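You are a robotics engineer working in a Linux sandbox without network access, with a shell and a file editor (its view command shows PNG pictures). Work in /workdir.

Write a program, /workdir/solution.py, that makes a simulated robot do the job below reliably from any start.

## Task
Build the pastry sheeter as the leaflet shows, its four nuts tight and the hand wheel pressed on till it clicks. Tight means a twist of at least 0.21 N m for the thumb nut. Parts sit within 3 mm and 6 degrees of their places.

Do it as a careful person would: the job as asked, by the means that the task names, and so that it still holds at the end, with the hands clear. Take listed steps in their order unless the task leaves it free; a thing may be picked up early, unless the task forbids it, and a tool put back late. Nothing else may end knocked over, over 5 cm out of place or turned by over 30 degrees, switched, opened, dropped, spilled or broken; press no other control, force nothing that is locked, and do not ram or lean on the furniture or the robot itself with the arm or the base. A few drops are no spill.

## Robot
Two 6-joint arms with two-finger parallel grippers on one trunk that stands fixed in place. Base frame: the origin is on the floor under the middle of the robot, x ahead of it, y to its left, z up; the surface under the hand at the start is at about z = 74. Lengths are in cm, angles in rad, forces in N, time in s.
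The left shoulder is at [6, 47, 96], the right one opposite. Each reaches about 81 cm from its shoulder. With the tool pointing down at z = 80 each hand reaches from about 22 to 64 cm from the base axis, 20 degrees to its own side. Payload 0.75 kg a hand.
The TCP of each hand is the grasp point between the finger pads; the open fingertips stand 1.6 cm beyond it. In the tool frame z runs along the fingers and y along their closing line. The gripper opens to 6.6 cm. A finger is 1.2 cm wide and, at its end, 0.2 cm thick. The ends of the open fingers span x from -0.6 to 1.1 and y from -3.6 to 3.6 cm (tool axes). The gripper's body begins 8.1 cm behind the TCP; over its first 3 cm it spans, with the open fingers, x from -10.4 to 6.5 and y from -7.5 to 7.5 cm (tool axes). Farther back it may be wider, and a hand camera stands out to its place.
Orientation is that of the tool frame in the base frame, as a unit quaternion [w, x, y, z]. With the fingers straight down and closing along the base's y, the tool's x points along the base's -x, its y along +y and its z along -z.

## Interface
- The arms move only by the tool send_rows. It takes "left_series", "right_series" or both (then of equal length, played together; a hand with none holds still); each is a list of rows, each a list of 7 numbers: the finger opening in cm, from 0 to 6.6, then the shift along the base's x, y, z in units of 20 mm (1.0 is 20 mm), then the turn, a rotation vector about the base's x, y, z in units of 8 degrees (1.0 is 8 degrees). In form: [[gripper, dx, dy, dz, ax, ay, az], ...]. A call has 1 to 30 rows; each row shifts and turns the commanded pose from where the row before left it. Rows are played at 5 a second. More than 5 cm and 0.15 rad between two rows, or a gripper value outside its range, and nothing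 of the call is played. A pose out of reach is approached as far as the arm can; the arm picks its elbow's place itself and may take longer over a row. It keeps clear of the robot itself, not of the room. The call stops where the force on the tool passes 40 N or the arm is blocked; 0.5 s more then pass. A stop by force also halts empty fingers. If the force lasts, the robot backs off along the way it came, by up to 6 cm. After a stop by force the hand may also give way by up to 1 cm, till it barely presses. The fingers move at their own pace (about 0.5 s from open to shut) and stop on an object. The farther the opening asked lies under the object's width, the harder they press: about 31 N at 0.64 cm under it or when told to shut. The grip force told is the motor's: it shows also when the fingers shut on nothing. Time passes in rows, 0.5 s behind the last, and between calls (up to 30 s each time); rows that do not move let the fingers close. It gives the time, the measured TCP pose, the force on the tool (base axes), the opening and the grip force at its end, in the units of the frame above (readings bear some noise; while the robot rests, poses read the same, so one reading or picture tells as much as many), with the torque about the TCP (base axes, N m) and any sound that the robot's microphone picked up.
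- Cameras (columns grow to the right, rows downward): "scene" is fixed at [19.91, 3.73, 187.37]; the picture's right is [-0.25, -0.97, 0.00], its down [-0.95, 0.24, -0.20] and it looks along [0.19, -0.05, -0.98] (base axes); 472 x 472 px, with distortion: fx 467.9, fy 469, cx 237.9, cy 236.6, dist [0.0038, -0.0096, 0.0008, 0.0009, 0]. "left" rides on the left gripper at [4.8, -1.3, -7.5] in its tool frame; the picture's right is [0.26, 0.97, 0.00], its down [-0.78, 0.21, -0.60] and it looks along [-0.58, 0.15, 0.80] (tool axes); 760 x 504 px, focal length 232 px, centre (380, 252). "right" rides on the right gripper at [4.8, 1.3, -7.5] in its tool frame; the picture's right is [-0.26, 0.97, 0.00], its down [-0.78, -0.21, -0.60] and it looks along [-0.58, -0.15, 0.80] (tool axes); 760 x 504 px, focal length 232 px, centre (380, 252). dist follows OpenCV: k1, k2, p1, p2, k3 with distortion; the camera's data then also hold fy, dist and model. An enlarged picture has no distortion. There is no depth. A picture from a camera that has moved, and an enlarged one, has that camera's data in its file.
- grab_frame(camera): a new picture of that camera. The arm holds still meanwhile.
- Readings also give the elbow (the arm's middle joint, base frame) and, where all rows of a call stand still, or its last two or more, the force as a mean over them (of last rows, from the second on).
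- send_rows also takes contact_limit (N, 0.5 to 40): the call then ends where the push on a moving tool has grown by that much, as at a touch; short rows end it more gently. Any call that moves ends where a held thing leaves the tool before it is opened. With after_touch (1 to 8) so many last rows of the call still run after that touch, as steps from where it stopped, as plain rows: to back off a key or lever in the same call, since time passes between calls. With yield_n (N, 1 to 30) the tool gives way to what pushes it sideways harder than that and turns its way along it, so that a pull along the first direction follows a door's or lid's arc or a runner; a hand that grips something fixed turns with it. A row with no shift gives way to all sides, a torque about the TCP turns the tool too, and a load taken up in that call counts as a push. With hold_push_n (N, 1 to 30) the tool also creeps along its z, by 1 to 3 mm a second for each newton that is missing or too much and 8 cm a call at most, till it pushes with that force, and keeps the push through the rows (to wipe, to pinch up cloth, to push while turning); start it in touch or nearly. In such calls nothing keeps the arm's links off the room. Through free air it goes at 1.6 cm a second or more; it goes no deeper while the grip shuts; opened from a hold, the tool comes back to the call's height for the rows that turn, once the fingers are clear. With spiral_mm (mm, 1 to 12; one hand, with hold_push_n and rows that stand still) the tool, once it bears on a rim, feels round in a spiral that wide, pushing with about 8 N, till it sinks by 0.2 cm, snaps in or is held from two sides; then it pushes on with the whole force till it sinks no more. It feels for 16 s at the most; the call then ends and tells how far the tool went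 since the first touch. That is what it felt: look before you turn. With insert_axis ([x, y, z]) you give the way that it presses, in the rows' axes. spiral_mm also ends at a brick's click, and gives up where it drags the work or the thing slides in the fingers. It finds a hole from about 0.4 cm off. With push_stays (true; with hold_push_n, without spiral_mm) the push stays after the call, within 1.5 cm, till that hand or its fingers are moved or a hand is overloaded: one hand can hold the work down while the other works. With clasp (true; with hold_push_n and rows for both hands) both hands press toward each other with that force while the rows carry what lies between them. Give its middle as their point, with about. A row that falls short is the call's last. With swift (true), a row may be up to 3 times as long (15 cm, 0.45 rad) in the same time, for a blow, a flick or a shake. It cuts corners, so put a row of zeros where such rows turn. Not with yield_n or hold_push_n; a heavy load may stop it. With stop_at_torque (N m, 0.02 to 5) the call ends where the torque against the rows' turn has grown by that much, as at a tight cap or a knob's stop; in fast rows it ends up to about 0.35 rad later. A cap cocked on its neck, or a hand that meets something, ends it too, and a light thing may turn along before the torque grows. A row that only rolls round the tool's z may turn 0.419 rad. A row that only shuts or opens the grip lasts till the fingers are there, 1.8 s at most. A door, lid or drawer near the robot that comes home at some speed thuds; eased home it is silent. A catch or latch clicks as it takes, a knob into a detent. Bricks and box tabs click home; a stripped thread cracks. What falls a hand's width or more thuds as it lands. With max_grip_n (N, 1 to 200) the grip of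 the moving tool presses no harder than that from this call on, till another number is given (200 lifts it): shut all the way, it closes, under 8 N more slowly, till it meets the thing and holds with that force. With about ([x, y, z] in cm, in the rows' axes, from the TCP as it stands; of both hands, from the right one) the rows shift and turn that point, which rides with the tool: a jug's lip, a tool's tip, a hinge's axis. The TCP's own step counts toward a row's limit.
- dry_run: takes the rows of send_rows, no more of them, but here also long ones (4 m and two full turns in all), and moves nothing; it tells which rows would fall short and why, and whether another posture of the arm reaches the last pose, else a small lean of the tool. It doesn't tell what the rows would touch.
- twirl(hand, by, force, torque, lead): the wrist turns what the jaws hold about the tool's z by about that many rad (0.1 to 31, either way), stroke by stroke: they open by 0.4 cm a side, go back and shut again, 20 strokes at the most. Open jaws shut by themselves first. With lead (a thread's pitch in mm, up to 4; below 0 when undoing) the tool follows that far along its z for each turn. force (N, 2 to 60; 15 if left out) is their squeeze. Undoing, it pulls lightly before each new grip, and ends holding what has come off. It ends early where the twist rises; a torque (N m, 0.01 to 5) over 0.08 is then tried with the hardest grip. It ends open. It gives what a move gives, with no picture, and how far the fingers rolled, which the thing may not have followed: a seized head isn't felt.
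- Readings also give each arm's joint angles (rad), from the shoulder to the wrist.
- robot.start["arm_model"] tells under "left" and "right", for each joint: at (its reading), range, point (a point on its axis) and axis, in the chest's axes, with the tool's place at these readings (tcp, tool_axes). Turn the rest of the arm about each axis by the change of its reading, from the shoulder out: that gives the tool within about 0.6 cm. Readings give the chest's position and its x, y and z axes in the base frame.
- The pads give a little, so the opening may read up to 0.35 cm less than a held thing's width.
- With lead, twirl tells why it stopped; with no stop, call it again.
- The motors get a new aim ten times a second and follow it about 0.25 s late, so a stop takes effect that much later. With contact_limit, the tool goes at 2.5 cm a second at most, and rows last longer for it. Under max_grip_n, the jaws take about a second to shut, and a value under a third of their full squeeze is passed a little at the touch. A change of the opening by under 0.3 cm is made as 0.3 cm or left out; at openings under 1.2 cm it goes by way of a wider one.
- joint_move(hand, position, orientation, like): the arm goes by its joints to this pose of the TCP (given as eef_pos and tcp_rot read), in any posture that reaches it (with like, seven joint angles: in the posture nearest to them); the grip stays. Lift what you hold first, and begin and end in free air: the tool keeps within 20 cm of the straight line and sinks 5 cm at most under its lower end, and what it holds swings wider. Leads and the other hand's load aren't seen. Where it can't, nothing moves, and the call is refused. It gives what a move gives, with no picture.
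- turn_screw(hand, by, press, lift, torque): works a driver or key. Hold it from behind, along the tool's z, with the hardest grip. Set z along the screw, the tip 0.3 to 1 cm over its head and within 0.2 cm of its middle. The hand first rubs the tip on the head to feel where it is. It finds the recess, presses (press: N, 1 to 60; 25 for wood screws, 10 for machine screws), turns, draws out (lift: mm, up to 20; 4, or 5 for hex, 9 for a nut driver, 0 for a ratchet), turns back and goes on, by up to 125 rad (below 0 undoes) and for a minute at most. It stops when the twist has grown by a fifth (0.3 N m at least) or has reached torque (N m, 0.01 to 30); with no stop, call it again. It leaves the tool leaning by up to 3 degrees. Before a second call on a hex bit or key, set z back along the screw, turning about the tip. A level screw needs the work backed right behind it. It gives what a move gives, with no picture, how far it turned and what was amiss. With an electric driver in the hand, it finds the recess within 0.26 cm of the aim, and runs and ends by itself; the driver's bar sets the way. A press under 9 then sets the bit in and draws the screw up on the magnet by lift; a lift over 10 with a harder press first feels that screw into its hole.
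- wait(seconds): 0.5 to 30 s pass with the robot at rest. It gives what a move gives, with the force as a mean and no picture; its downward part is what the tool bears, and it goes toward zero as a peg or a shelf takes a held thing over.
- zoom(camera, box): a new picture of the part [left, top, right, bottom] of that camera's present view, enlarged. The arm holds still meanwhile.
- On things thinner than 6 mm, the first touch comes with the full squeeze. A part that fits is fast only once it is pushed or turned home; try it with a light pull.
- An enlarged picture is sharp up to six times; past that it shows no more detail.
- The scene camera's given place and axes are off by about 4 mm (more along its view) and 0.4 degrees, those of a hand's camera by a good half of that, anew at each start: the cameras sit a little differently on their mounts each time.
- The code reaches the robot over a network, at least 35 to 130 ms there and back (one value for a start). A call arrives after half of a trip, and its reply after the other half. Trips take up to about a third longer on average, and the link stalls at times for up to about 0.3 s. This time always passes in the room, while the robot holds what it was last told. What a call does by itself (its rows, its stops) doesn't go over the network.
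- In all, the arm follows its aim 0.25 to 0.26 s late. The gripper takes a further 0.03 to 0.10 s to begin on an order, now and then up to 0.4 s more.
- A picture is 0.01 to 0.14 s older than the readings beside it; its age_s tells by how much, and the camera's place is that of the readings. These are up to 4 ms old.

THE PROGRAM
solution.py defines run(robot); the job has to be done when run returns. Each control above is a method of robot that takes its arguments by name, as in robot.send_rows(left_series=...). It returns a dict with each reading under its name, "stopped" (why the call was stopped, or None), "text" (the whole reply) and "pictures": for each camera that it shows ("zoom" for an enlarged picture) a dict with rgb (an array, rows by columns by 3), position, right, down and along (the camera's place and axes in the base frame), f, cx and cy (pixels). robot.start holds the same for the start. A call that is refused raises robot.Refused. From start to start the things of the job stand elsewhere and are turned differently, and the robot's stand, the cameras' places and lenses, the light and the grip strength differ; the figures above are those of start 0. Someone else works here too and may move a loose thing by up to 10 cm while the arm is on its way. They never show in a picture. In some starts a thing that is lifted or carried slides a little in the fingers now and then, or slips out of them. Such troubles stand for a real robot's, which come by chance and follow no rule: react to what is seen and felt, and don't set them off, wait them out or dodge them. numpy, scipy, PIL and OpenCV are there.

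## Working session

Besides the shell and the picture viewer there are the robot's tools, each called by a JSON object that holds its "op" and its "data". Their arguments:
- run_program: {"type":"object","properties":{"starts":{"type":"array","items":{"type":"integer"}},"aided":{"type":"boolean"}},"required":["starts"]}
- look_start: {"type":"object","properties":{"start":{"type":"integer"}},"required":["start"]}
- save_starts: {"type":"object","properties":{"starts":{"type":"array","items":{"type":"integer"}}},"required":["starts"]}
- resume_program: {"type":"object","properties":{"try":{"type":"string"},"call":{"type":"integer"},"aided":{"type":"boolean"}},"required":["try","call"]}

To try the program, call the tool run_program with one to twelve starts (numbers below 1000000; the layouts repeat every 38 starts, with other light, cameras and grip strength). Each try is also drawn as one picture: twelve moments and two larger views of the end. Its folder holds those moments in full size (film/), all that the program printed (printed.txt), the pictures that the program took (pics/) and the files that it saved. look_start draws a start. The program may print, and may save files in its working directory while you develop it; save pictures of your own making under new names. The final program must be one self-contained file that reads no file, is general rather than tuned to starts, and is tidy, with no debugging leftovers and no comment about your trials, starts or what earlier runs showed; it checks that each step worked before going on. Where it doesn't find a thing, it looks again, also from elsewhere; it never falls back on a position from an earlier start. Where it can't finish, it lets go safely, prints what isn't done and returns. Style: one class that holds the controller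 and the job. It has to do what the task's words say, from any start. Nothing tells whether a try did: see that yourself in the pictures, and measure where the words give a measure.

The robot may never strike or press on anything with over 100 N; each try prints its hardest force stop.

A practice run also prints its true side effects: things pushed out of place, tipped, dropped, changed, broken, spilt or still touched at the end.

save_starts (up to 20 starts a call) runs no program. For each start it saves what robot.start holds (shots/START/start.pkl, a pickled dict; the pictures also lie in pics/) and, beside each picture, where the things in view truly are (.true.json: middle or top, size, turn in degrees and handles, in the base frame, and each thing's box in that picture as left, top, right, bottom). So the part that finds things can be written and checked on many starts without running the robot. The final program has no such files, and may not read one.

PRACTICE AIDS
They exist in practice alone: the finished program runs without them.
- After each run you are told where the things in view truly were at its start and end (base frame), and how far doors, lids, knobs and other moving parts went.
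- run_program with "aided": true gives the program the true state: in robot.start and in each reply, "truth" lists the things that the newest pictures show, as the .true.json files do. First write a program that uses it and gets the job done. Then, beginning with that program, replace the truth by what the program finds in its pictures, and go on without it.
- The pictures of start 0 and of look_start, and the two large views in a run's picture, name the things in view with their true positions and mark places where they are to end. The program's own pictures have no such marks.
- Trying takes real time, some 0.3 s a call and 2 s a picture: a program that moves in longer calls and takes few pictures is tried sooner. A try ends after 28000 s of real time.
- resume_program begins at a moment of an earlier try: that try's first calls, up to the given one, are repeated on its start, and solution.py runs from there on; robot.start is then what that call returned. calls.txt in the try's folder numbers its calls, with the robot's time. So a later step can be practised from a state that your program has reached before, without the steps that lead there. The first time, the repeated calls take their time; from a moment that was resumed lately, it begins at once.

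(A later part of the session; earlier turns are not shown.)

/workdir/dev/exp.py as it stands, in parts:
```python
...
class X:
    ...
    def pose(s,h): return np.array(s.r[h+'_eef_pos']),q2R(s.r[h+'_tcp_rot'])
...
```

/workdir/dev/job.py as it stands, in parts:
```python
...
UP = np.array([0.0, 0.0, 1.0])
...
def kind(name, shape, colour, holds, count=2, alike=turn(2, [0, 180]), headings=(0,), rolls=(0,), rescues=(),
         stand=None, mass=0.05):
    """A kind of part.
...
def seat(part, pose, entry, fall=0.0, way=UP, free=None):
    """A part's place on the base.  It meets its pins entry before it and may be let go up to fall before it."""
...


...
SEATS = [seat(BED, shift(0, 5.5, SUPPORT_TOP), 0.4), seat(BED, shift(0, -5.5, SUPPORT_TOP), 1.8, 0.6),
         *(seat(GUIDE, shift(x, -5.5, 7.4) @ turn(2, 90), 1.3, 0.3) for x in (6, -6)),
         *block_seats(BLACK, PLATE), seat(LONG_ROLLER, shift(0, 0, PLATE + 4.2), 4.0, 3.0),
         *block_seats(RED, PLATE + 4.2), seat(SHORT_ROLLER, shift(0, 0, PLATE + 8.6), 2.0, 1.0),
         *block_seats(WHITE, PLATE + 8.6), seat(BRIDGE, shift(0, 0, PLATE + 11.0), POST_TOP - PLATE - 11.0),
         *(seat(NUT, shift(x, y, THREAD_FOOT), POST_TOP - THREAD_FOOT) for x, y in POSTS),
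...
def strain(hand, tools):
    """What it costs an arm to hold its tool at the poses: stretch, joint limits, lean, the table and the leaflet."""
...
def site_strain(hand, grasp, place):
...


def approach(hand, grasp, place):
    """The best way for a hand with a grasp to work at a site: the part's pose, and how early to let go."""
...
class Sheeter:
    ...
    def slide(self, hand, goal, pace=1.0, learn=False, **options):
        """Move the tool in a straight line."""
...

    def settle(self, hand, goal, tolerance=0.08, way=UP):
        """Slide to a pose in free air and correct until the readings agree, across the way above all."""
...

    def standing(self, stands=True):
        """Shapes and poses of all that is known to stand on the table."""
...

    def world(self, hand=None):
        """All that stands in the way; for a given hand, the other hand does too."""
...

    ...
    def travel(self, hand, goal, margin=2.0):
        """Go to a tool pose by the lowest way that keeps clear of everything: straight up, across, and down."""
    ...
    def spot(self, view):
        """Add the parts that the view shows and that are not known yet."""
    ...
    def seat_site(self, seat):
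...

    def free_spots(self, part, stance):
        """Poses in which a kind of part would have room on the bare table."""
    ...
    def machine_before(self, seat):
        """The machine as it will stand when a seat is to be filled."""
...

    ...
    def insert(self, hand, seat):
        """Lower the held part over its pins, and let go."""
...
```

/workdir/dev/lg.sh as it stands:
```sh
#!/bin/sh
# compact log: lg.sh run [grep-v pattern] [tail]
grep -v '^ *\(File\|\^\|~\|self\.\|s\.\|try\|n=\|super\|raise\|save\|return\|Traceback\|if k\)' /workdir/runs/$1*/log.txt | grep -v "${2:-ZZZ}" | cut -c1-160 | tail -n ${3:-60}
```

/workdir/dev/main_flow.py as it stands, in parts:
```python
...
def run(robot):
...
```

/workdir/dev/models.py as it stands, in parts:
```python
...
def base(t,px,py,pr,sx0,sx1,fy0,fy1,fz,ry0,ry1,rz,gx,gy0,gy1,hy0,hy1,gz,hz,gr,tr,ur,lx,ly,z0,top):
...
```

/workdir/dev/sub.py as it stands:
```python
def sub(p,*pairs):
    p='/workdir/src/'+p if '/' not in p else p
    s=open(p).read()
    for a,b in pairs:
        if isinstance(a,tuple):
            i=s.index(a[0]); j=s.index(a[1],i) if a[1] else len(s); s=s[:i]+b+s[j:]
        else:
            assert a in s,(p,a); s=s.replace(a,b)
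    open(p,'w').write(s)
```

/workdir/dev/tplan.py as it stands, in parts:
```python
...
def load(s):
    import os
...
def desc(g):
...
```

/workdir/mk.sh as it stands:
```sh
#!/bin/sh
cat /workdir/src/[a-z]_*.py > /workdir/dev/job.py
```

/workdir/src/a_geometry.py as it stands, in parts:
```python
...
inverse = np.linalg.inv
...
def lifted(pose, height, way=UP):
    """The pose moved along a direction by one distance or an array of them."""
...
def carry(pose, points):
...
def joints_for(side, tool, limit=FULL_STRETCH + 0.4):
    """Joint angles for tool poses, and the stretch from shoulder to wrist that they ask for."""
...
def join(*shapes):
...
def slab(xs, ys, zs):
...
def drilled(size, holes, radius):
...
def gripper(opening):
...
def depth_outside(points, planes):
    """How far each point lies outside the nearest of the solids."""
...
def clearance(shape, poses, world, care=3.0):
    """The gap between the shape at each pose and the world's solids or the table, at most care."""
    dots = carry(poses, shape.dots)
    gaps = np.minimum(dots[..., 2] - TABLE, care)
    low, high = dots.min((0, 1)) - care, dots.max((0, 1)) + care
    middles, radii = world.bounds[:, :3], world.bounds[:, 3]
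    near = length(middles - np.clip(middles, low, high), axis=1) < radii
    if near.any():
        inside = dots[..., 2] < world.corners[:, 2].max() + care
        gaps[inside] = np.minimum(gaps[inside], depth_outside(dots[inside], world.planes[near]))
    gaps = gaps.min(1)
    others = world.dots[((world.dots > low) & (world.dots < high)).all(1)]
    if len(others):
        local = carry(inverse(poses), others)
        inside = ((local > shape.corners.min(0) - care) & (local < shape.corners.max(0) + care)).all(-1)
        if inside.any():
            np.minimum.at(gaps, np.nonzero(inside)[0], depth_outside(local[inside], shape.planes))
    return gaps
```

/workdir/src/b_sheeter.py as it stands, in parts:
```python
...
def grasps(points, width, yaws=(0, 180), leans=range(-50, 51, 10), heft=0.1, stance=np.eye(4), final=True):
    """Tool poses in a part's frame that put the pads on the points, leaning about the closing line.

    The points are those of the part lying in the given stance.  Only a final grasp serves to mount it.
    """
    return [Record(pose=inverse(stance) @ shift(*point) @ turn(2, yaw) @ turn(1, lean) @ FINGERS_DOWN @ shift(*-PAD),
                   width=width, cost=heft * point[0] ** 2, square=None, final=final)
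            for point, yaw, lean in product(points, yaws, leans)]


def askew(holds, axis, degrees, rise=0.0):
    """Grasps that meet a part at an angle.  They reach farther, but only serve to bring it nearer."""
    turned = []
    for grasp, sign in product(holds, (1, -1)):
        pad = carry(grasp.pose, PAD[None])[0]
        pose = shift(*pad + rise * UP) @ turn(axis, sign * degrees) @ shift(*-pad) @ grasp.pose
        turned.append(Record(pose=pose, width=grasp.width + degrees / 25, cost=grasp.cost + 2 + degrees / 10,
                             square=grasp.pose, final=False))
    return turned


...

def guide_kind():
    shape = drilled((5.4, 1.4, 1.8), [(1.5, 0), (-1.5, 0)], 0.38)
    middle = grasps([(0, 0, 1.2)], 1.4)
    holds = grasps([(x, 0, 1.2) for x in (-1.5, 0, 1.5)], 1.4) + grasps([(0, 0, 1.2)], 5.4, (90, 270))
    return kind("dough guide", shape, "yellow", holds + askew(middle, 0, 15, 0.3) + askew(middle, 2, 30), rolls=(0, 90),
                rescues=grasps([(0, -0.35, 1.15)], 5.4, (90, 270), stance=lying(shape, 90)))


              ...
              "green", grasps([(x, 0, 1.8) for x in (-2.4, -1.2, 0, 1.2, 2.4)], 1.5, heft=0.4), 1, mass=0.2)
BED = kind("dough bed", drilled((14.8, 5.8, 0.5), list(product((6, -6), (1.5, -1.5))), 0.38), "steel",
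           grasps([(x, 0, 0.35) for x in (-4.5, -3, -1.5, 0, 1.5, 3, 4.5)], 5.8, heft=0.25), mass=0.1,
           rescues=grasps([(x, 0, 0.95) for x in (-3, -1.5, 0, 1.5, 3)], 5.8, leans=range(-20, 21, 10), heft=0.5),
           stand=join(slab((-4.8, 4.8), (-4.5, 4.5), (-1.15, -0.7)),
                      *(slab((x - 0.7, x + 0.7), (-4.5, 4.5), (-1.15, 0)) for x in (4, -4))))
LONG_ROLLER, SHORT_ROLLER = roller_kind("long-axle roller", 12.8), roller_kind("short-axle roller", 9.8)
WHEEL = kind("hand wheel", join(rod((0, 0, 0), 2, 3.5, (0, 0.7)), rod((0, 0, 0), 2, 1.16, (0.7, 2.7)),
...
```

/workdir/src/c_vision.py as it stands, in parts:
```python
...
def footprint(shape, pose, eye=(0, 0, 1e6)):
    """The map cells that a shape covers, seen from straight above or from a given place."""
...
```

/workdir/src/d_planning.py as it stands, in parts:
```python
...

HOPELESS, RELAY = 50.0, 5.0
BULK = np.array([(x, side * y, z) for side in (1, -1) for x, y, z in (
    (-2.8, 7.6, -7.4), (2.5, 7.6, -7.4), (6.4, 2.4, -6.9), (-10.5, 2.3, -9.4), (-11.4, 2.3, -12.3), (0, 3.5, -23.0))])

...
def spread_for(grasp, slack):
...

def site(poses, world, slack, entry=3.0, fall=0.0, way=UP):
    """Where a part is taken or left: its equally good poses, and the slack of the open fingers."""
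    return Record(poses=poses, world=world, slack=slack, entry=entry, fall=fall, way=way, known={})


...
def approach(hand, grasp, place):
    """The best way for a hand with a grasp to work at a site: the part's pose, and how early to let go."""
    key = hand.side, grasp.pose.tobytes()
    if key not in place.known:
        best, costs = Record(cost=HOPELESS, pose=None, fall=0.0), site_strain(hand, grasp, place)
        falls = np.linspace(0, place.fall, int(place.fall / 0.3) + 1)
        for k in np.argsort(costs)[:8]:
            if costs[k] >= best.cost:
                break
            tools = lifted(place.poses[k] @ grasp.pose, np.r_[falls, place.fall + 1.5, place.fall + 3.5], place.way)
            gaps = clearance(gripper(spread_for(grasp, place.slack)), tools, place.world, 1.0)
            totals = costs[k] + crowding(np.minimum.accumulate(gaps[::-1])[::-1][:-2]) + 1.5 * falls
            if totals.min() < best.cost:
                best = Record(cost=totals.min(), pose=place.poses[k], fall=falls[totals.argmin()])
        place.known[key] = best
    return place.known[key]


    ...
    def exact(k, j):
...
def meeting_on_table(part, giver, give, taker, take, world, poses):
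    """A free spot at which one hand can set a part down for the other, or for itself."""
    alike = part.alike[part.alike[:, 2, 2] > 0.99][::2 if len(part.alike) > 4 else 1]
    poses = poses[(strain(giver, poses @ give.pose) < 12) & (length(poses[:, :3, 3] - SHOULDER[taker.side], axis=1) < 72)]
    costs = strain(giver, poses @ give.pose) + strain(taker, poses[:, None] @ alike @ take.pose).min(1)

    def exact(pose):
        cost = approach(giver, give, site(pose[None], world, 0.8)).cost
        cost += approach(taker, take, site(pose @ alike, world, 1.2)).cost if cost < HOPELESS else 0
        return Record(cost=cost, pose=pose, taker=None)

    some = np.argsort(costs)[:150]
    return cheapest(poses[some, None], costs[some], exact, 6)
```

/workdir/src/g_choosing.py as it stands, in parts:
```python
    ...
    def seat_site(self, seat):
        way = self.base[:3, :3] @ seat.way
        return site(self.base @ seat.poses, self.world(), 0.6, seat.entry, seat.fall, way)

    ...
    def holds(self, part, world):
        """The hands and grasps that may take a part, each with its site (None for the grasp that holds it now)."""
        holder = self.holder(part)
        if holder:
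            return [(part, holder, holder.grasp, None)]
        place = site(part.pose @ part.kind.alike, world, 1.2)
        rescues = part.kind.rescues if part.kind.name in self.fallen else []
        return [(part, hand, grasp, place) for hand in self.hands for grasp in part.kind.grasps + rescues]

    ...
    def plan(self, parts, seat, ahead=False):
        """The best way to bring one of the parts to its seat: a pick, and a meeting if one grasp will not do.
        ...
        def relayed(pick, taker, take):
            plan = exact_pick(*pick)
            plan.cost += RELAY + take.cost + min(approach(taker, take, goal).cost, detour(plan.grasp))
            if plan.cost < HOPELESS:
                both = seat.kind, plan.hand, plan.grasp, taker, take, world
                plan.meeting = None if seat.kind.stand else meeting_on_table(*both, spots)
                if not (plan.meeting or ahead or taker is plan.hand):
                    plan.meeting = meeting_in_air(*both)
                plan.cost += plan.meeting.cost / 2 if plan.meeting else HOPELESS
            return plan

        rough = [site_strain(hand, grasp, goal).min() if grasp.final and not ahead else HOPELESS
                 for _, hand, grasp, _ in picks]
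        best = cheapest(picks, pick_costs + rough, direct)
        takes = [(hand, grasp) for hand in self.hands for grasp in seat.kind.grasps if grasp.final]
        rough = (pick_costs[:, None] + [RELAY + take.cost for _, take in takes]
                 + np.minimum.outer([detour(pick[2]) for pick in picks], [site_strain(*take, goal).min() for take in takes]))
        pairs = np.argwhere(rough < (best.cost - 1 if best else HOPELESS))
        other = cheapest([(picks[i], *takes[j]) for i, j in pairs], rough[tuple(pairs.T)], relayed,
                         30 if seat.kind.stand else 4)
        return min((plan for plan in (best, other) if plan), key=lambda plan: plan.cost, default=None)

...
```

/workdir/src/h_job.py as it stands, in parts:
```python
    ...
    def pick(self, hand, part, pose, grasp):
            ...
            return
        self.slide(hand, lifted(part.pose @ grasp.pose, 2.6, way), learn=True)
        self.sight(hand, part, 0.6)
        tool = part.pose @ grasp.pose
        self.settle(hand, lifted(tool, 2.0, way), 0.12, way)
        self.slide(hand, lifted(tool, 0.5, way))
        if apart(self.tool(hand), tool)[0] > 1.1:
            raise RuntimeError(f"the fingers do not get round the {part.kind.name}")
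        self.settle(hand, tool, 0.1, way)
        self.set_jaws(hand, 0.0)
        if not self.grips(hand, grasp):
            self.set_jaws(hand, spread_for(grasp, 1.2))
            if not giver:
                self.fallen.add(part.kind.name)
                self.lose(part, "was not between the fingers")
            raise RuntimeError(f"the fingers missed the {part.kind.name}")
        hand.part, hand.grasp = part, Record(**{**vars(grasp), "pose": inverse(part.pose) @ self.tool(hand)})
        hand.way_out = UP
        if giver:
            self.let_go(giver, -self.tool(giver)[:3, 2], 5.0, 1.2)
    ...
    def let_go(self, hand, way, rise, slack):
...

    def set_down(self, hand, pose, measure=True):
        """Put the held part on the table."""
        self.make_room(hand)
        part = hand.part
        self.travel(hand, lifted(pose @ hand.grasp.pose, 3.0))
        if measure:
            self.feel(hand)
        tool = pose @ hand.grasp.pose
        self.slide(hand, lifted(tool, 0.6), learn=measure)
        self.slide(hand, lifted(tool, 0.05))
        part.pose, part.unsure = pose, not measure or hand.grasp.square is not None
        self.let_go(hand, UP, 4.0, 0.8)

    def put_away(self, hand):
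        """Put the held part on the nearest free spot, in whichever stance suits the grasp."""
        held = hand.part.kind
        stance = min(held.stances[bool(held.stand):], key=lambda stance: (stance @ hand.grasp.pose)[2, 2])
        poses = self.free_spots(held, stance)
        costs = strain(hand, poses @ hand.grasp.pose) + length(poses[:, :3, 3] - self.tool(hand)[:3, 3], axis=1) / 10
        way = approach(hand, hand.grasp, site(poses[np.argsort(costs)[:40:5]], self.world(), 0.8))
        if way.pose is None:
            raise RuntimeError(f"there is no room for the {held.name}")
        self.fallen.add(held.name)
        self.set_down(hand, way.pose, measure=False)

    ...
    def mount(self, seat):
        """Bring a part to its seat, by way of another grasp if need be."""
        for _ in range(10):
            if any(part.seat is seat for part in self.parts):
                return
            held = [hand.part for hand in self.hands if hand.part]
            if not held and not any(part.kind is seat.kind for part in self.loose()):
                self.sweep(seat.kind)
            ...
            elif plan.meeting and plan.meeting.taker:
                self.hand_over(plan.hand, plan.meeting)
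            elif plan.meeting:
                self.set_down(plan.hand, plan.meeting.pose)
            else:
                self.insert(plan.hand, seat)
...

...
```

View /workdir/pics/m.png

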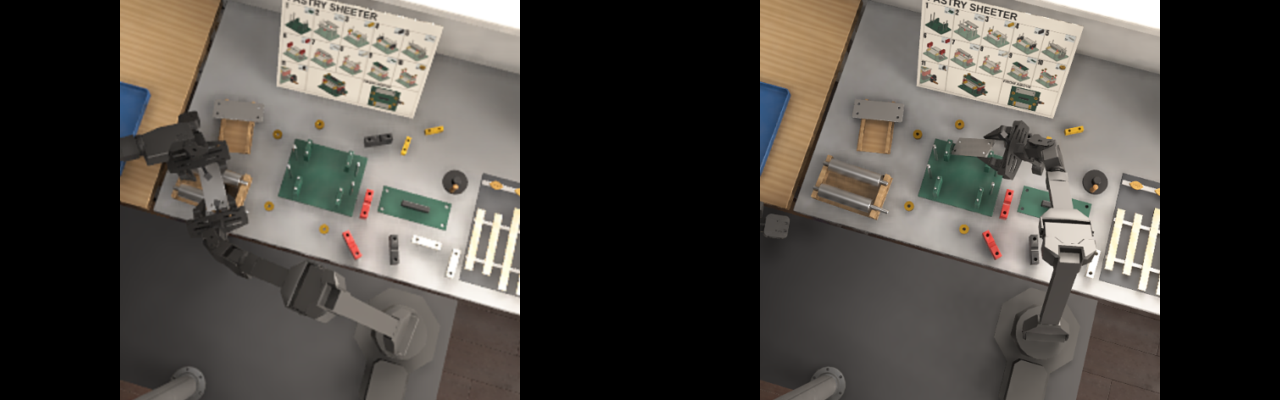

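```bash
cd /workdir && python - <<'E'
import sys; sys.path.insert(0,'dev')
from sub import sub
sub('d_planning.py',("            gaps = clearance(gripper(spread_for(grasp, place.slack)), tools, place.world, 1.0)\n",
"""            gaps = np.minimum(*(clearance(gripper(spread_for(grasp, slack)), tools, place.world, 1.3)
                                for slack in (0, place.slack))) - np.r_[0 * falls, 0.15, 0.3]
"""))
E
./mk.sh; python dev/tplan.py 5
```

```text
5 24s BED:NONE | BED:NONE | GUI:NONE | GUI:NONE | BLO:NONE | BLO:NONE | ROL:NONE | BLO:NONE | BLO:NONE | ROL:NONE | BLO:NONE | BLO:NONE | PLA:NONE | thnu 48 r+0.0/+0 | thnu 48 r+0.0/+0 | NUT:NONE | NUT:NONE | WHE:NONE
```

{"op": "run_program", "data": {"starts": [19,5,14,17]}}

```text
start 19: the program ran to its end; ended at 183 s after 140 calls; force stops 0; side effects: none; picture: runs/022_start19/film.png
truly, at the start (base frame, cm): sheeter base middle [42.0, -2.5, 81.1], turned -90.0 degrees; black bearing block middle [26.8, -15.0, 76.1], turned -61.0 degrees; black bearing block middle [28.0, -40.4, 76.1], turned -9.0 degrees; red bearing block middle [27.9, -23.6, 76.2], turned -54.0 degrees; red bearing block middle [27.5, -31.0, 76.2], turned -109.0 degrees; white bearing block middle [56.5, -18.9, 75.2], turned -176.0 degrees; white bearing block middle [36.7, -40.8, 75.2], turned -23.0 degrees; long-axle roller middle [28.0, 26.9, 77.0], turned 178.0 degrees; short-axle roller middle [35.6, 28.1, 77.0], turned 178.0 degrees; steel dough bed middle [44.5, 23.5, 75.4], turned -78.0 degrees; yellow dough guide middle [46.5, -39.1, 74.9], turned -61.0 degrees; steel dough bed middle [53.4, 25.3, 75.4], turned -78.0 degrees; yellow dough guide middle [50.0, -23.5, 74.9], turned 179.0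 degrees; bridge plate middle [39.3, -25.0, 75.5], turned 90.0 degrees; thumb nut middle [42.2, 12.2, 74.7], turned 115.0 degrees; thumb nut middle [26.7, 11.3, 74.7], turned -45.0 degrees
truly, at the end (base frame, cm): sheeter base middle [42.0, -2.5, 81.1], turned -90.0 degrees; black bearing block middle [26.8, -15.0, 76.1], turned -61.0 degrees; black bearing block middle [28.0, -40.4, 76.1], turned -9.0 degrees; red bearing block middle [27.9, -23.6, 76.2], turned -54.0 degrees; red bearing block middle [27.5, -31.0, 76.2], turned -109.0 degrees; white bearing block middle [56.5, -18.9, 75.2], turned -176.0 degrees; white bearing block middle [36.7, -40.8, 75.2], turned -23.0 degrees; long-axle roller middle [28.0, 26.9, 77.0], turned 178.0 degrees; short-axle roller middle [35.6, 28.1, 77.0], turned 178.0 degrees; steel dough bed middle [44.5, 23.5, 75.4], turned -78.0 degrees; yellow dough guide middle [46.5, -39.1, 74.9], turned -61.0 degrees; steel dough bed middle [53.4, 25.3, 75.4], turned -78.0 degrees; yellow dough guide middle [50.0, -23.5, 74.9], turned 179.0 degrees; bridge plate middle [39.3, -25.0, 75.5], turned 90.0 degrees; thumb nut middle [42.2, 12.2, 74.7], turned 115.0 degrees; thumb nut middle [26.7, 11.3, 74.7], turned -45.0 degrees

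start 5: the program ran to its end; ended at 181 s after 130 calls; force stops 0; side effects: none; picture: runs/022_start5/film.png
truly, at the start (base frame, cm): sheeter base middle [42.0, -17.5, 81.1], turned -90.0 degrees; black bearing block middle [56.6, -29.9, 76.1], turned -155.0 degrees; black bearing block middle [27.0, -42.1, 76.1], turned -73.0 degrees; red bearing block middle [37.2, -31.5, 76.2], turned -89.0 degrees; red bearing block middle [25.0, -30.5, 76.2], turned 132.0 degrees; white bearing block middle [31.4, -50.4, 75.2], turned 179.0 degrees; white bearing block middle [27.8, -58.7, 75.2], turned -93.0 degrees; long-axle roller middle [26.6, 11.1, 77.0], turned 177.0 degrees; short-axle roller middle [34.3, 12.2, 77.0], turned 177.0 degrees; steel dough bed middle [45.6, 10.6, 75.4], turned -80.0 degrees; yellow dough guide middle [57.6, -38.3, 74.9], turned 85.0 degrees; steel dough bed middle [54.5, 12.1, 75.4], turned -80.0 degrees; yellow dough guide middle [64.4, -45.0, 74.9], turned 27.0 degrees; bridge plate middle [40.5, -45.0, 75.5], turned -90.0 degrees; thumb nut middle [29.6, -5.0, 74.7], turned 128.0 degrees; thumb nut middle [50.7, -1.1, 74.7], turned 69.0 degrees
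truly, at the end (base frame, cm): sheeter base middle [42.0, -17.5, 81.1], turned -90.0 degrees; black bearing block middle [56.6, -29.9, 76.1], turned -155.0 degrees; red bearing block middle [37.2, -31.5, 76.2], turned -89.0 degrees; red bearing block middle [25.0, -30.5, 76.2], turned 132.0 degrees; white bearing block middle [31.4, -50.4, 75.2], turned 179.0 degrees; white bearing block middle [27.8, -58.7, 75.2], turned -93.0 degrees; long-axle roller middle [26.6, 11.1, 77.0], turned 177.0 degrees; short-axle roller middle [34.3, 12.2, 77.0], turned 177.0 degrees; steel dough bed middle [45.6, 10.6, 75.4], turned -80.0 degrees; yellow dough guide middle [57.6, -38.3, 74.9], turned 85.0 degrees; steel dough bed middle [54.5, 12.1, 75.4], turned -80.0 degrees; yellow dough guide middle [64.4, -45.0, 74.9], turned 27.0 degrees; bridge plate middle [40.5, -45.0, 75.5], turned -90.0 degrees; thumb nut middle [29.6, -5.0, 74.7], turned 128.0 degrees; thumb nut middle [50.7, -1.1, 74.7], turned 69.0 degrees; thumb nut middle [57.0, -12.2, 74.7], turned 173.0 degrees

start 14: the program ran to its end; ended at 176 s after 136 calls; force stops 0; side effects: none; picture: runs/022_start14/film.png
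truly, at the start (base frame, cm): sheeter base middle [41.5, 3.1, 81.1], turned -87.0 degrees; black bearing block middle [26.4, -12.0, 76.1], turned -66.0 degrees; black bearing block middle [28.5, -17.5, 76.1], turned -90.0 degrees; red bearing block middle [26.7, -22.4, 76.2], turned -79.0 degrees; red bearing block middle [28.5, -27.5, 76.2], turned -90.0 degrees; white bearing block middle [28.4, -32.6, 75.2], turned -93.0 degrees; white bearing block middle [29.5, -37.1, 75.2], turned -93.0 degrees; long-axle roller middle [27.3, 32.3, 77.0], turned -176.0 degrees; short-axle roller middle [34.8, 34.3, 77.0], turned -176.0 degrees; steel dough bed middle [44.9, 33.5, 75.4], turned -92.0 degrees; yellow dough guide middle [49.2, -15.3, 74.9], turned 15.0 degrees; steel dough bed middle [53.9, 33.3, 75.4], turned -92.0 degrees; yellow dough guide middle [53.2, -12.9, 74.9], turned -177.0 degrees; bridge plate middle [40.7, -21.7, 75.5], turned -92.0 degrees; thumb nut middle [28.0, 11.9, 74.7], turned 152.0 degrees; thumb nut middle [52.7, 18.0, 74.7], turned -82.0 degrees
truly, at the end (base frame, cm): sheeter base middle [41.5, 3.1, 81.1], turned -87.0 degrees; black bearing block middle [26.4, -12.0, 76.1], turned -66.0 degrees; black bearing block middle [28.5, -17.5, 76.1], turned -90.0 degrees; red bearing block middle [26.7, -22.4, 76.2], turned -79.0 degrees; red bearing block middle [28.5, -27.5, 76.2], turned -90.0 degrees; white bearing block middle [28.4, -32.6, 75.2], turned -93.0 degrees; white bearing block middle [29.5, -37.1, 75.2], turned -93.0 degrees; long-axle roller middle [27.3, 32.3, 77.0], turned -176.0 degrees; short-axle roller middle [34.8, 34.3, 77.0], turned -176.0 degrees; steel dough bed middle [44.9, 33.5, 75.4], turned -92.0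 degrees; yellow dough guide middle [49.2, -15.3, 74.9], turned 15.0 degrees; steel dough bed middle [53.9, 33.3, 75.4], turned -92.0 degrees; yellow dough guide middle [53.2, -12.9, 74.9], turned -177.0 degrees; bridge plate middle [40.7, -21.7, 75.5], turned -92.0 degrees; thumb nut middle [28.0, 11.9, 74.7], turned 152.0 degrees; thumb nut middle [52.7, 18.0, 74.7], turned -82.0 degrees

start 17: the program ran to its end; ended at 190 s after 135 calls; force stops 0; side effects: none; picture: runs/022_start17/film.png
truly, at the start (base frame, cm): sheeter base middle [48.6, 2.5, 81.1], turned 96.0 degrees; black bearing block middle [31.0, -12.9, 76.1], turned 103.0 degrees; black bearing block middle [27.0, -17.9, 76.1], turned -83.0 degrees; red bearing block middle [27.7, -22.6, 76.2], turned -98.0 degrees; red bearing block middle [27.6, -28.5, 76.2], turned -86.0 degrees; white bearing block middle [27.8, -32.7, 75.2], turned -94.0 degrees; white bearing block middle [28.2, -38.0, 75.2], turned -74.0 degrees; long-axle roller middle [25.5, 25.6, 77.0], turned -176.0 degrees; short-axle roller middle [33.0, 27.6, 77.0], turned -176.0 degrees; steel dough bed middle [45.8, 30.7, 75.4], turned -90.0 degrees; yellow dough guide middle [32.9, -4.4, 74.9], turned -46.0 degrees; steel dough bed middle [54.8, 30.8, 75.4], turned -90.0 degrees; yellow dough guide middle [52.4, -34.0, 74.9], turned -136.0 degrees; bridge plate middle [39.5, -28.9, 75.5], turned -87.0 degrees; thumb nut middle [27.7, 8.8, 74.7], turned 27.0 degrees; thumb nut middle [31.9, 3.1, 74.7], turned -72.0 degrees
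truly, at the end (base frame, cm): sheeter base middle [48.6, 2.5, 81.1], turned 96.0 degrees; black bearing block middle [31.0, -12.9, 76.1], turned 103.0 degrees; black bearing block middle [27.0, -17.9, 76.1], turned -83.0 degrees; red bearing block middle [27.7, -22.6, 76.2], turned -98.0 degrees; red bearing block middle [27.6, -28.5, 76.2], turned -86.0 degrees; white bearing block middle [27.8, -32.7, 75.2], turned -94.0 degrees; white bearing block middle [28.2, -38.0, 75.2], turned -74.0 degrees; long-axle roller middle [25.5, 25.6, 77.0], turned -176.0 degrees; short-axle roller middle [33.0, 27.6, 77.0], turned -176.0 degrees; steel dough bed middle [45.8, 30.7, 75.4], turned -90.0 degrees; yellow dough guide middle [32.9, -4.4, 74.9], turned -46.0 degrees; steel dough bed middle [54.8, 30.8, 75.4], turned -90.0 degrees; yellow dough guide middle [52.4, -34.0, 74.9], turned -136.0 degrees; bridge plate middle [39.5, -28.9, 75.5], turned -87.0 degrees; thumb nut middle [27.7, 8.8, 74.7], turned 27.0 degrees; thumb nut middle [31.9, 3.1, 74.7], turned -72.0 degrees
```

```bash
cd /workdir && python - <<'E'
import sys; sys.path.insert(0,'dev')
from sub import sub
sub('d_planning.py',("""np.minimum(*(clearance(gripper(spread_for(grasp, slack)), tools, place.world, 1.3)
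                                for slack in (0, place.slack))) -""","""np.min([clearance(gripper(spread_for(grasp, slack)), tools, place.world, 1.3)
                           for slack in place.slacks], 0) -"""),
 ("def site(poses, world, slack,","def site(poses, world, slacks,"),("slack=slack,","slacks=slacks,"),("and the slack of the open fingers","and the slacks that the fingers will have"),
 ("site(pose[None], world, 0.8)","site(pose[None], world, LEAVING)"),("site(pose @ alike, world, 1.2)","site(pose @ alike, world, TAKING)"),
 ("HOPELESS, RELAY = 50.0, 5.0\n","HOPELESS, RELAY = 50.0, 5.0\nTAKING, LEAVING = (1.2,), (0.0, 0.6)\n"))
sub('g_choosing.py',("self.world(), 0.6,","self.world(), LEAVING,"),("world, 1.2)","world, TAKING)"))
sub('h_job.py',("self.world(), 0.8))","self.world(), LEAVING))"),("self.let_go(hand, UP, 4.0, 0.8)","self.let_go(hand, UP, 4.0, 0.6)"))
E
./mk.sh; python dev/tplan.py 5 14 & python dev/tplan.py 19 17; wait; dev/lg.sh 022_start19 ZZZ 12
```

```text
19 66s dobe 8 l-1.5/+20 | blbl 12 r+0.0/-10 >Tr+0.0/-10 | loro 8 l+0.0/+30 f3.0 | whbl 17 r+0.0/+14 >Tr+0.0/+14 | thnu 12 r+0.0/+30 | hawh 9 r+0.0/+30
5 98s BED:NONE | BED:NONE | loro 7 r+0.0/-20 f3.0 | thnu 8 l+0.0/+30 | hawh 11 r+0.0/-0 >Tr+0.0/-0
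17 44s dobe 33 l+0.0/+30 | GUI:NONE | dogu 18 r+0.0/-0 >Tr+0.0/-0 | blbl 11 r+0.0/+0 >Tr+0.0/+0 | loro 8 l+1.5/-20 f3.0 | whbl 10 r+0.0/-10 >Tr+0.0/-10 | brpl 8 r+0.0/-0 >Tr+0.0/-0 | hawh 12 r+0.0/+10 >Tr+0.0/+10
14 14s blbl 9 r+0.0/+0 >Tr+0.0/+0 | loro 6 l+0.0/+10 f3.0 | whbl 10 r+0.0/+10 >Tr+0.0/+10
    113 slide [-0.2 -1.2 -1.7] F[-2. -2. -9.] d50.9
123 t160 survey brpl(39,-25) dobe(44,24) dobe(53,26) loro(28,29)?2 shro(35,28)?2 hawh(66,-36) rebl(28,-24) rebl(28,-31) blbl(27,-15) blbl(28,-41) whbl(57,-19) w
    126 measure_base base sc 0.60 n 1050 mm[-0.6 -0.2  0.1] deg[ 0.  -0.1 -0.1]
126 t168 plan dough bed 1s None
trouble: no dough bed is within reach
126 t168 RECOVER [6.59, 6.59]
    127 slide [-1.  -1.  -1.9] F[-1. -2. -8.] d51.1
137 t175 survey brpl(39,-25) dobe(44,24) dobe(53,26) loro(28,29)?2 shro(35,28)?2 hawh(66,-36) rebl(28,-24) rebl(28,-31) blbl(27,-15) blbl(28,-41) whbl(57,-19) w
    140 measure_base base sc 0.60 n 1019 mm[-0.4  0.3 -0.2] deg[ 0.2 -0.1 -0.1]
140 t183 plan dough bed 2s None
trouble: no dough bed is within reach
RuntimeError: no dough bed is within reach
```

```bash
cd /workdir && python -c "
import cProfile,pstats,sys,runpy
sys.argv=['tplan.py','19']
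cProfile.run('runpy.run_path(\"dev/tplan.py\",run_name=\"__main__\")','/tmp/prof')
pstats.Stats('/tmp/prof').sort_stats('tottime').print_stats(9)" | tail -14 | cut -c1-150; cat > dev/diag.py <<'E'
import sys; sys.path.insert(0,'/workdir/dev')
from tplan import *
from wrap import desc
S=load(int(sys.argv[1])); k=int(sys.argv[2]); seat=SEATS[k]
G=S.seat_site(seat); G.world=S.machine_before(seat); print('seat',(S.base@seat.pose)[:3,3].round(1))
R=[]
for h in S.hands:
  for g in seat.kind.grasps:
    if not g.final: continue
    c=site_strain(h,g,G); i=c.argmin()
    if c[i]<60:
        T=lifted(G.poses[i]@g.pose,np.array([0,seat.fall,seat.fall+1.5,seat.fall+3.5]),G.way)
        R.append((approach(h,g,G).cost,c[i],h.side,desc(g),joints_for(h.side,T)[1].round(1),[clearance(gripper(spread_for(g,s)),T,G.world).round(2) for s in (0,.6)]))
for r in sorted(R,key=lambda r:r[0]+.3*r[1])[:10]: print('%.1f %.1f'%r[:2],*r[2:])
E
python dev/diag.py 17 1; python dev/diag.py 17 2;  python dev/diag.py 17 3
```

```text
   List reduced from 2565 to 9 due to restriction <9>

   ncalls  tottime  percall  cumtime  percall filename:lineno(function)
   290935    5.920    0.000    5.920    0.000 {method 'reduce' of 'numpy.ufunc' objects}
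    19545    2.870    0.000    4.003    0.000 /workdir/dev/job.py:246(depth_outside)
     9844    2.304    0.000   13.222    0.001 /workdir/dev/job.py:253(clearance)
    64702    1.927    0.000    2.023    0.000 /workdir/dev/job.py:56(carry)
    36796    1.557    0.000    3.840    0.000 /workdir/dev/job.py:111(joints_for)
     9728    1.163    0.000    1.163    0.000 {method 'at' of 'numpy.ufunc' objects}
    36796    0.964    0.000    7.202    0.000 /workdir/dev/job.py:742(strain)
    78321    0.616    0.000    1.309    0.000 /workdir/dev/job.py:36(spin)


seat [54.1  3.1 80.9]
3.5 3.3 left +0.0/-30 [57.7 57.7 57.8 58. ] [array([0.75, 1.08, 1.49, 2.13]), array([0.75, 1.08, 1.49, 2.21])]
3.5 3.3 left +0.0/+30 [57.7 57.7 57.8 58. ] [array([0.75, 1.08, 1.49, 2.13]), array([0.75, 1.08, 1.49, 2.21])]
4.6 2.6 left -1.5/-40 [56.6 56.7 56.7 56.9] [array([0.29, 0.42, 1.11, 2.13]), array([0.29, 0.42, 1.11, 2.13])]
4.6 2.6 left +1.5/+40 [56.6 56.7 56.7 56.9] [array([0.29, 0.42, 1.11, 2.13]), array([0.29, 0.42, 1.11, 2.13])]
5.9 3.0 left +3.0/+50 [56. 56. 56. 56.] [array([0.31, 0.31, 0.31, 0.76]), array([0.31, 0.31, 0.31, 0.76])]
5.9 3.0 left -3.0/-50 [56. 56. 56. 56.] [array([0.31, 0.31, 0.31, 0.76]), array([0.31, 0.31, 0.31, 0.76])]
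6.5 3.3 left -3.0/+20 [58.  58.  58.2 58.4] [array([-0.07,  0.25,  0.47,  1.01]), array([-0.07,  0.4 ,  0.57,  1.07])]
6.5 3.3 left +3.0/-20 [58.  58.  58.2 58.4] [array([-0.07,  0.25,  0.47,  1.01]), array([-0.07,  0.4 ,  0.57,  1.07])]
6.7 4.2 left -3.0/-40 [57.6 57.6 57.7 57.8] [array([0.26, 0.31, 0.38, 1.12]), array([0.26, 0.31, 0.38, 1.12])]
6.7 4.2 left +3.0/+40 [57.6 57.6 57.7 57.8] [array([0.26, 0.31, 0.38, 1.12]), array([0.26, 0.31, 0.38, 1.12])]
seat [53.4  9.  81.4]
50.0 0.8 left -1.5/+20 [55.1 55.2 55.4 55.7] [array([-0.82, -0.58, -0.55,  0.22]), array([-0.86, -0.75, -0.83, -0.05])]
50.0 0.8 left +1.5/-20 [55.1 55.2 55.4 55.7] [array([-0.82, -0.58, -0.55,  0.22]), array([-0.86, -0.75, -0.83, -0.05])]
50.0 0.8 left -1.5/+20 [55.5 55.5 55.7 56. ] [array([-0.82, -0.58, -0.55,  0.22]), array([-0.86, -0.75, -0.83, -0.05])]
50.0 0.8 left +1.5/-20 [55.5 55.5 55.7 56. ] [array([-0.82, -0.58, -0.55,  0.22]), array([-0.86, -0.75, -0.83, -0.05])]
50.0 0.9 left -1.5/+30 [53.  53.  53.2 53.5] [array([-0.65, -0.59, -0.52,  0.19]), array([-0.82, -0.72, -0.79, -0.08])]
50.0 0.9 left +1.5/-30 [53.  53.  53.2 53.5] [array([-0.65, -0.59, -0.52,  0.19]), array([-0.82, -0.72, -0.79, -0.08])]
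50.0 0.9 left -1.5/+30 [53.3 53.3 53.5 53.8] [array([-0.65, -0.59, -0.52,  0.19]), array([-0.82, -0.72, -0.79, -0.08])]
50.0 0.9 left +1.5/-30 [53.3 53.3 53.5 53.8] [array([-0.65, -0.59, -0.52,  0.19]), array([-0.82, -0.72, -0.79, -0.08])]
50.0 1.0 left +0.0/-30 [53.9 53.9 54.1 54.4] [array([-1.05, -1.  , -0.52, -0.11]), array([-1.17, -1.14, -0.8 , -0.39])]
50.0 1.0 left +0.0/+30 [53.9 53.9 54.1 54.4] [array([-1.05, -1.  , -0.52, -0.11]), array([-1.17, -1.14, -0.8 , -0.39])]
seat [54.7 -2.9 81.4]
7.1 6.2 left +0.0/+50* [58.1 58.1 58.2 58.3] [array([0.25, 0.55, 0.88, 1.25]), array([0.25, 0.55, 1.16, 1.25])]
7.1 6.2 left +0.0/+50* [58.1 58.1 58.2 58.3] [array([0.25, 0.55, 0.88, 1.25]), array([0.25, 0.55, 1.16, 1.25])]
50.0 1.6 right -1.5/+40 [54.3 54.3 54.4 54.6] [array([-0.61, -0.74, -0.55,  0.2 ]), array([-0.68, -0.82, -0.68, -0.08])]
50.0 1.6 right +1.5/-40 [54.3 54.3 54.4 54.6] [array([-0.61, -0.74, -0.55,  0.2 ]), array([-0.68, -0.82, -0.68, -0.08])]
50.0 1.6 right -1.5/+40 [54.6 54.6 54.7 54.9] [array([-0.59, -0.58, -0.44,  0.2 ]), array([-0.7 , -0.64, -0.68, -0.08])]
50.0 1.6 right +1.5/-40 [54.6 54.6 54.7 54.9] [array([-0.59, -0.58, -0.44,  0.2 ]), array([-0.7 , -0.64, -0.68, -0.08])]
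50.0 1.7 right +0.0/-40 [55.4 55.4 55.5 55.7] [array([-1.05, -0.93, -0.56, -0.2 ]), array([-1.17, -1.04, -0.84, -0.47])]
50.0 1.7 right +0.0/+40 [55.4 55.4 55.5 55.7] [array([-1.05, -0.93, -0.56, -0.2 ]), array([-1.17, -1.04, -0.84, -0.47])]
50.0 1.8 right +0.0/+40 [55.6 55.7 55.8 56. ] [array([-1.05, -0.93, -0.56, -0.2 ]), array([-1.17, -1.04, -0.84, -0.47])]
50.0 1.8 right +0.0/-40 [55.6 55.7 55.8 56. ] [array([-1.05, -0.93, -0.56, -0.2 ]), array([-1.17, -1.04, -0.84, -0.47])]
```

```bash
cd /workdir && python - <<'E'
import sys; sys.path.insert(0,'dev')
from sub import sub
sub('a_geometry.py',(("    others = world.dots[","    return gaps"),'''    others = world.dots[((world.dots > low) & (world.dots < high)).all(1)][::2]
    if len(others):
        local = carry(inverse(poses), others).reshape(-1, 3)
        gaps = np.minimum(gaps, depth_outside(local, shape.planes).reshape(len(poses), -1).min(1))
'''))
sub('b_sheeter.py',
 ("cost=heft * point[0] ** 2, square=None, final=final)","cost=heft * point[0] ** 2, square=None, final=final, sink=0.0)"),
 ("square=grasp.pose, final=False))","square=grasp.pose, final=False, sink=0.0))"),
 (("BED = kind(","LONG_ROLLER, SHORT"),"BED = bed_kind()\n"),
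 ("def guide_kind():",'''def bed_kind():
    """A bed that lies flat on the table is pinched with the fingertips sunk down to the table."""
    holds = grasps([(x, 0, 0.35) for x in (-4.5, -3, -1.5, 0, 1.5, 3, 4.5)], 5.8, heft=0.25)
    for grasp in grasps([(x, 0, 0) for x in (-1.5, 0, 1.5)], 5.8, leans=range(-30, 31, 10), heft=0.5):
        lowest = carry(grasp.pose, gripper(5.8).corners)[:, 2].min()
        holds.append(Record(**{**vars(grasp), "pose": lifted(grasp.pose, 0.4 - lowest), "sink": 0.4,
                               "cost": grasp.cost + 3}))
    rack = join(slab((-4.8, 4.8), (-4.5, 4.5), (-1.15, -0.7)),
                *(slab((x - 0.7, x + 0.7), (-4.5, 4.5), (-1.15, 0)) for x in (4, -4)))
    return kind("dough bed", drilled((14.8, 5.8, 0.5), list(product((6, -6), (1.5, -1.5))), 0.38), "steel", holds,
                stand=rack, mass=0.1)


def guide_kind():'''))
sub('d_planning.py',(("    def exact(pose):\n        cost = approach(giver","    some = np.argsort(costs)[:150]"),'''    def exact(pose):
        way = approach(giver, give, site(pose[None], world, LEAVING, fall=0.9 * (part is BED)))
        cost = way.cost + (approach(taker, take, site(pose @ alike, world, TAKING)).cost if way.pose is not None else 0)
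        return Record(cost=cost, pose=pose, fall=way.fall, taker=None)

'''))
sub('g_choosing.py',("None if seat.kind.stand else meeting_on_table(*both, spots)","meeting_on_table(*both, spots) if take.sink or not seat.kind.stand else None"),
 ("if not (plan.meeting or ahead or taker is plan.hand):","if not (plan.meeting or ahead or take.sink or taker is plan.hand):"),
 ("relayed,\n                         30 if seat.kind.stand else 4)","relayed, 6)"))
sub('h_job.py',("def set_down(self, hand, pose, measure=True):","def set_down(self, hand, spot, measure=True):"),
 ("        part = hand.part\n        self.travel(hand, lifted(pose @ hand.grasp.pose, 3.0))","        part, pose = hand.part, spot.pose\n        self.travel(hand, lifted(pose @ hand.grasp.pose, 3.0))"),
 ("        tool = pose @ hand.grasp.pose\n        self.slide(hand, lifted(tool, 0.6)","        tool = lifted(pose @ hand.grasp.pose, max(spot.fall - 0.3, 0))\n        self.slide(hand, lifted(tool, 0.6)"),
 ("self.set_down(hand, way.pose, measure=False)","self.set_down(hand, way, measure=False)"),("self.world(), LEAVING))","self.world(), LEAVING, fall=1.5))"),
 ("plan.meeting.pose)\n","plan.meeting)\n"),(".meeting).meeting)",".meeting).meeting)") if 0 else ("plan.meeting)\n","plan.meeting)\n"),
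 ("        self.settle(hand, tool, 0.1, way)\n","        self.settle(hand, tool, 0.1, way)\n        if grasp.sink:\n            self.slide(hand, lifted(tool, -grasp.sink))\n"))
E
./mk.sh; python dev/tplan.py 5 & python dev/tplan.py 19; wait
```

```text
19 43s dobe 7 l+0.0/+30 | blbl 12 r+0.0/+0 >Tr+0.0/+0 | loro 7 l+0.0/+20 f3.0 | whbl 17 r+0.0/+14 >Tr+0.0/+14 | thnu 12 r+0.0/+30 | hawh 9 r+0.0/+30
5 70s BED:NONE | BED:NONE | loro 7 r+0.0/-20 f3.0 | thnu 8 l+0.0/+30 | hawh 11 r+0.0/-0 >Tr+0.0/-0
```

```bash
cd /workdir && cat > /tmp/t.py <<'E'
import sys; sys.path.insert(0,'/workdir/dev')
from tplan import *
from wrap import desc
S=load(5); seat=SEATS[0]; G=S.seat_site(seat); W=S.world()
spots=S.free_spots(BED,np.eye(4)); print(len(spots),np.unique(spots[:,:2,3].round(),axis=0)[::4].tolist())
L,R=S.hands
for g in BED.grasps:
    if g.sink:
        a=approach(R,g,G)
        if a.cost<50: print(desc(g),'%.1f'%a.cost,end='; ')
sl=np.min([strain(L,spots@g.pose) for g in BED.grasps if not g.sink],0); sr=np.min([strain(R,spots@g.pose) for g in BED.grasps if g.sink],0)
i=np.argsort(sl+sr)[:5]; print(spots[i,:2,3],sl[i],sr[i])
im=np.uint8(S.bare*255)
for sh,T in S.standing(): im[footprint(sh,T)]=128
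cv2.imwrite('pics/m.png',im[::-1,::-1])
E
python /tmp/t.py; python dev/diag.py 5 0 | cut -c1-140 | head -6
```

```text
484 [[28.0, -18.0], [57.0, -8.0], [60.0, -58.0], [60.0, -52.0], [62.0, -53.0], [63.0, -55.0], [65.0, -61.0], [65.0, -55.0], [65.0, 16.0], [67.0, -61.0], [67.0, -55.0], [67.0, 16.0], [67.0, 22.0], [68.0, -56.0], [68.0, 11.0], [68.0, 17.0], [70.0, -61.0], [70.0, -55.0], [70.0, -48.0], [70.0, 16.0], [70.0, 22.0], [71.0, -53.0], [71.0, 16.0], [73.0, -55.0], [73.0, -48.0], [75.0, -56.0], [75.0, -50.0]]
-1.5/+10 0.5; -1.5/+0 0.0; -1.5/-10 0.1; -1.5/-20 0.3; -1.5/-30 0.7; -1.5/-20 0.3; -1.5/-10 0.1; -1.5/-0 0.0; -1.5/+10 0.1; -1.5/+20 0.3; -1.5/+30 2.9; +0.0/+10 0.1; +0.0/+0 0.0; +0.0/-10 0.1; +0.0/-20 0.3; +0.0/-30 0.7; +0.0/-10 0.1; +0.0/-0 0.0; +0.0/+10 0.1; +0.0/+20 0.3; +0.0/+30 0.7; +1.5/+20 0.3; +1.5/+10 0.1; +1.5/+0 0.0; +1.5/-10 0.1; +1.5/-20 0.3; +1.5/-30 2.9; +1.5/-10 0.5; +1.5/-0 0.0; +1.5/+10 0.1; +1.5/+20 0.3; +1.5/+30 0.7; [[ 28.2 -18. ]
 [ 28.2 -18. ]
 [ 65.   22. ]
 [ 65.   22. ]
 [ 66.6  22. ]] [2.31 2.31 0.5  0.5  0.68] [  0.     0.   103.07 103.07 103.07]
seat [ 47.5 -17.5  80.9]
0.0 0.0 right -3.0/-0 [49.5 49.5 49.7 50. ] [array([1.28, 1.28, 1.68, 2.36]), array([1.28, 1.28, 1.68, 2.36])]
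0.0 0.0 right -1.5/-0 [50.3 50.3 50.5 50.8] [array([2.32, 2.32, 2.68, 3.  ]), array([2.32, 2.32, 2.68, 3.  ])]
0.0 0.0 right +0.0/+0 [51.1 51.1 51.3 51.7] [array([2.2, 2.2, 2.4, 3. ]), array([2.2, 2.2, 2.4, 3. ])]
0.0 0.0 right +0.0/-0 [51.4 51.4 51.6 52. ] [array([2.2, 2.2, 2.4, 3. ]), array([2.2, 2.2, 2.4, 3. ])]
0.0 0.0 right +1.5/+0 [50.3 50.3 50.5 50.8] [array([2.32, 2.32, 2.68, 3.  ]), array([2.32, 2.32, 2.68, 3.  ])]
```

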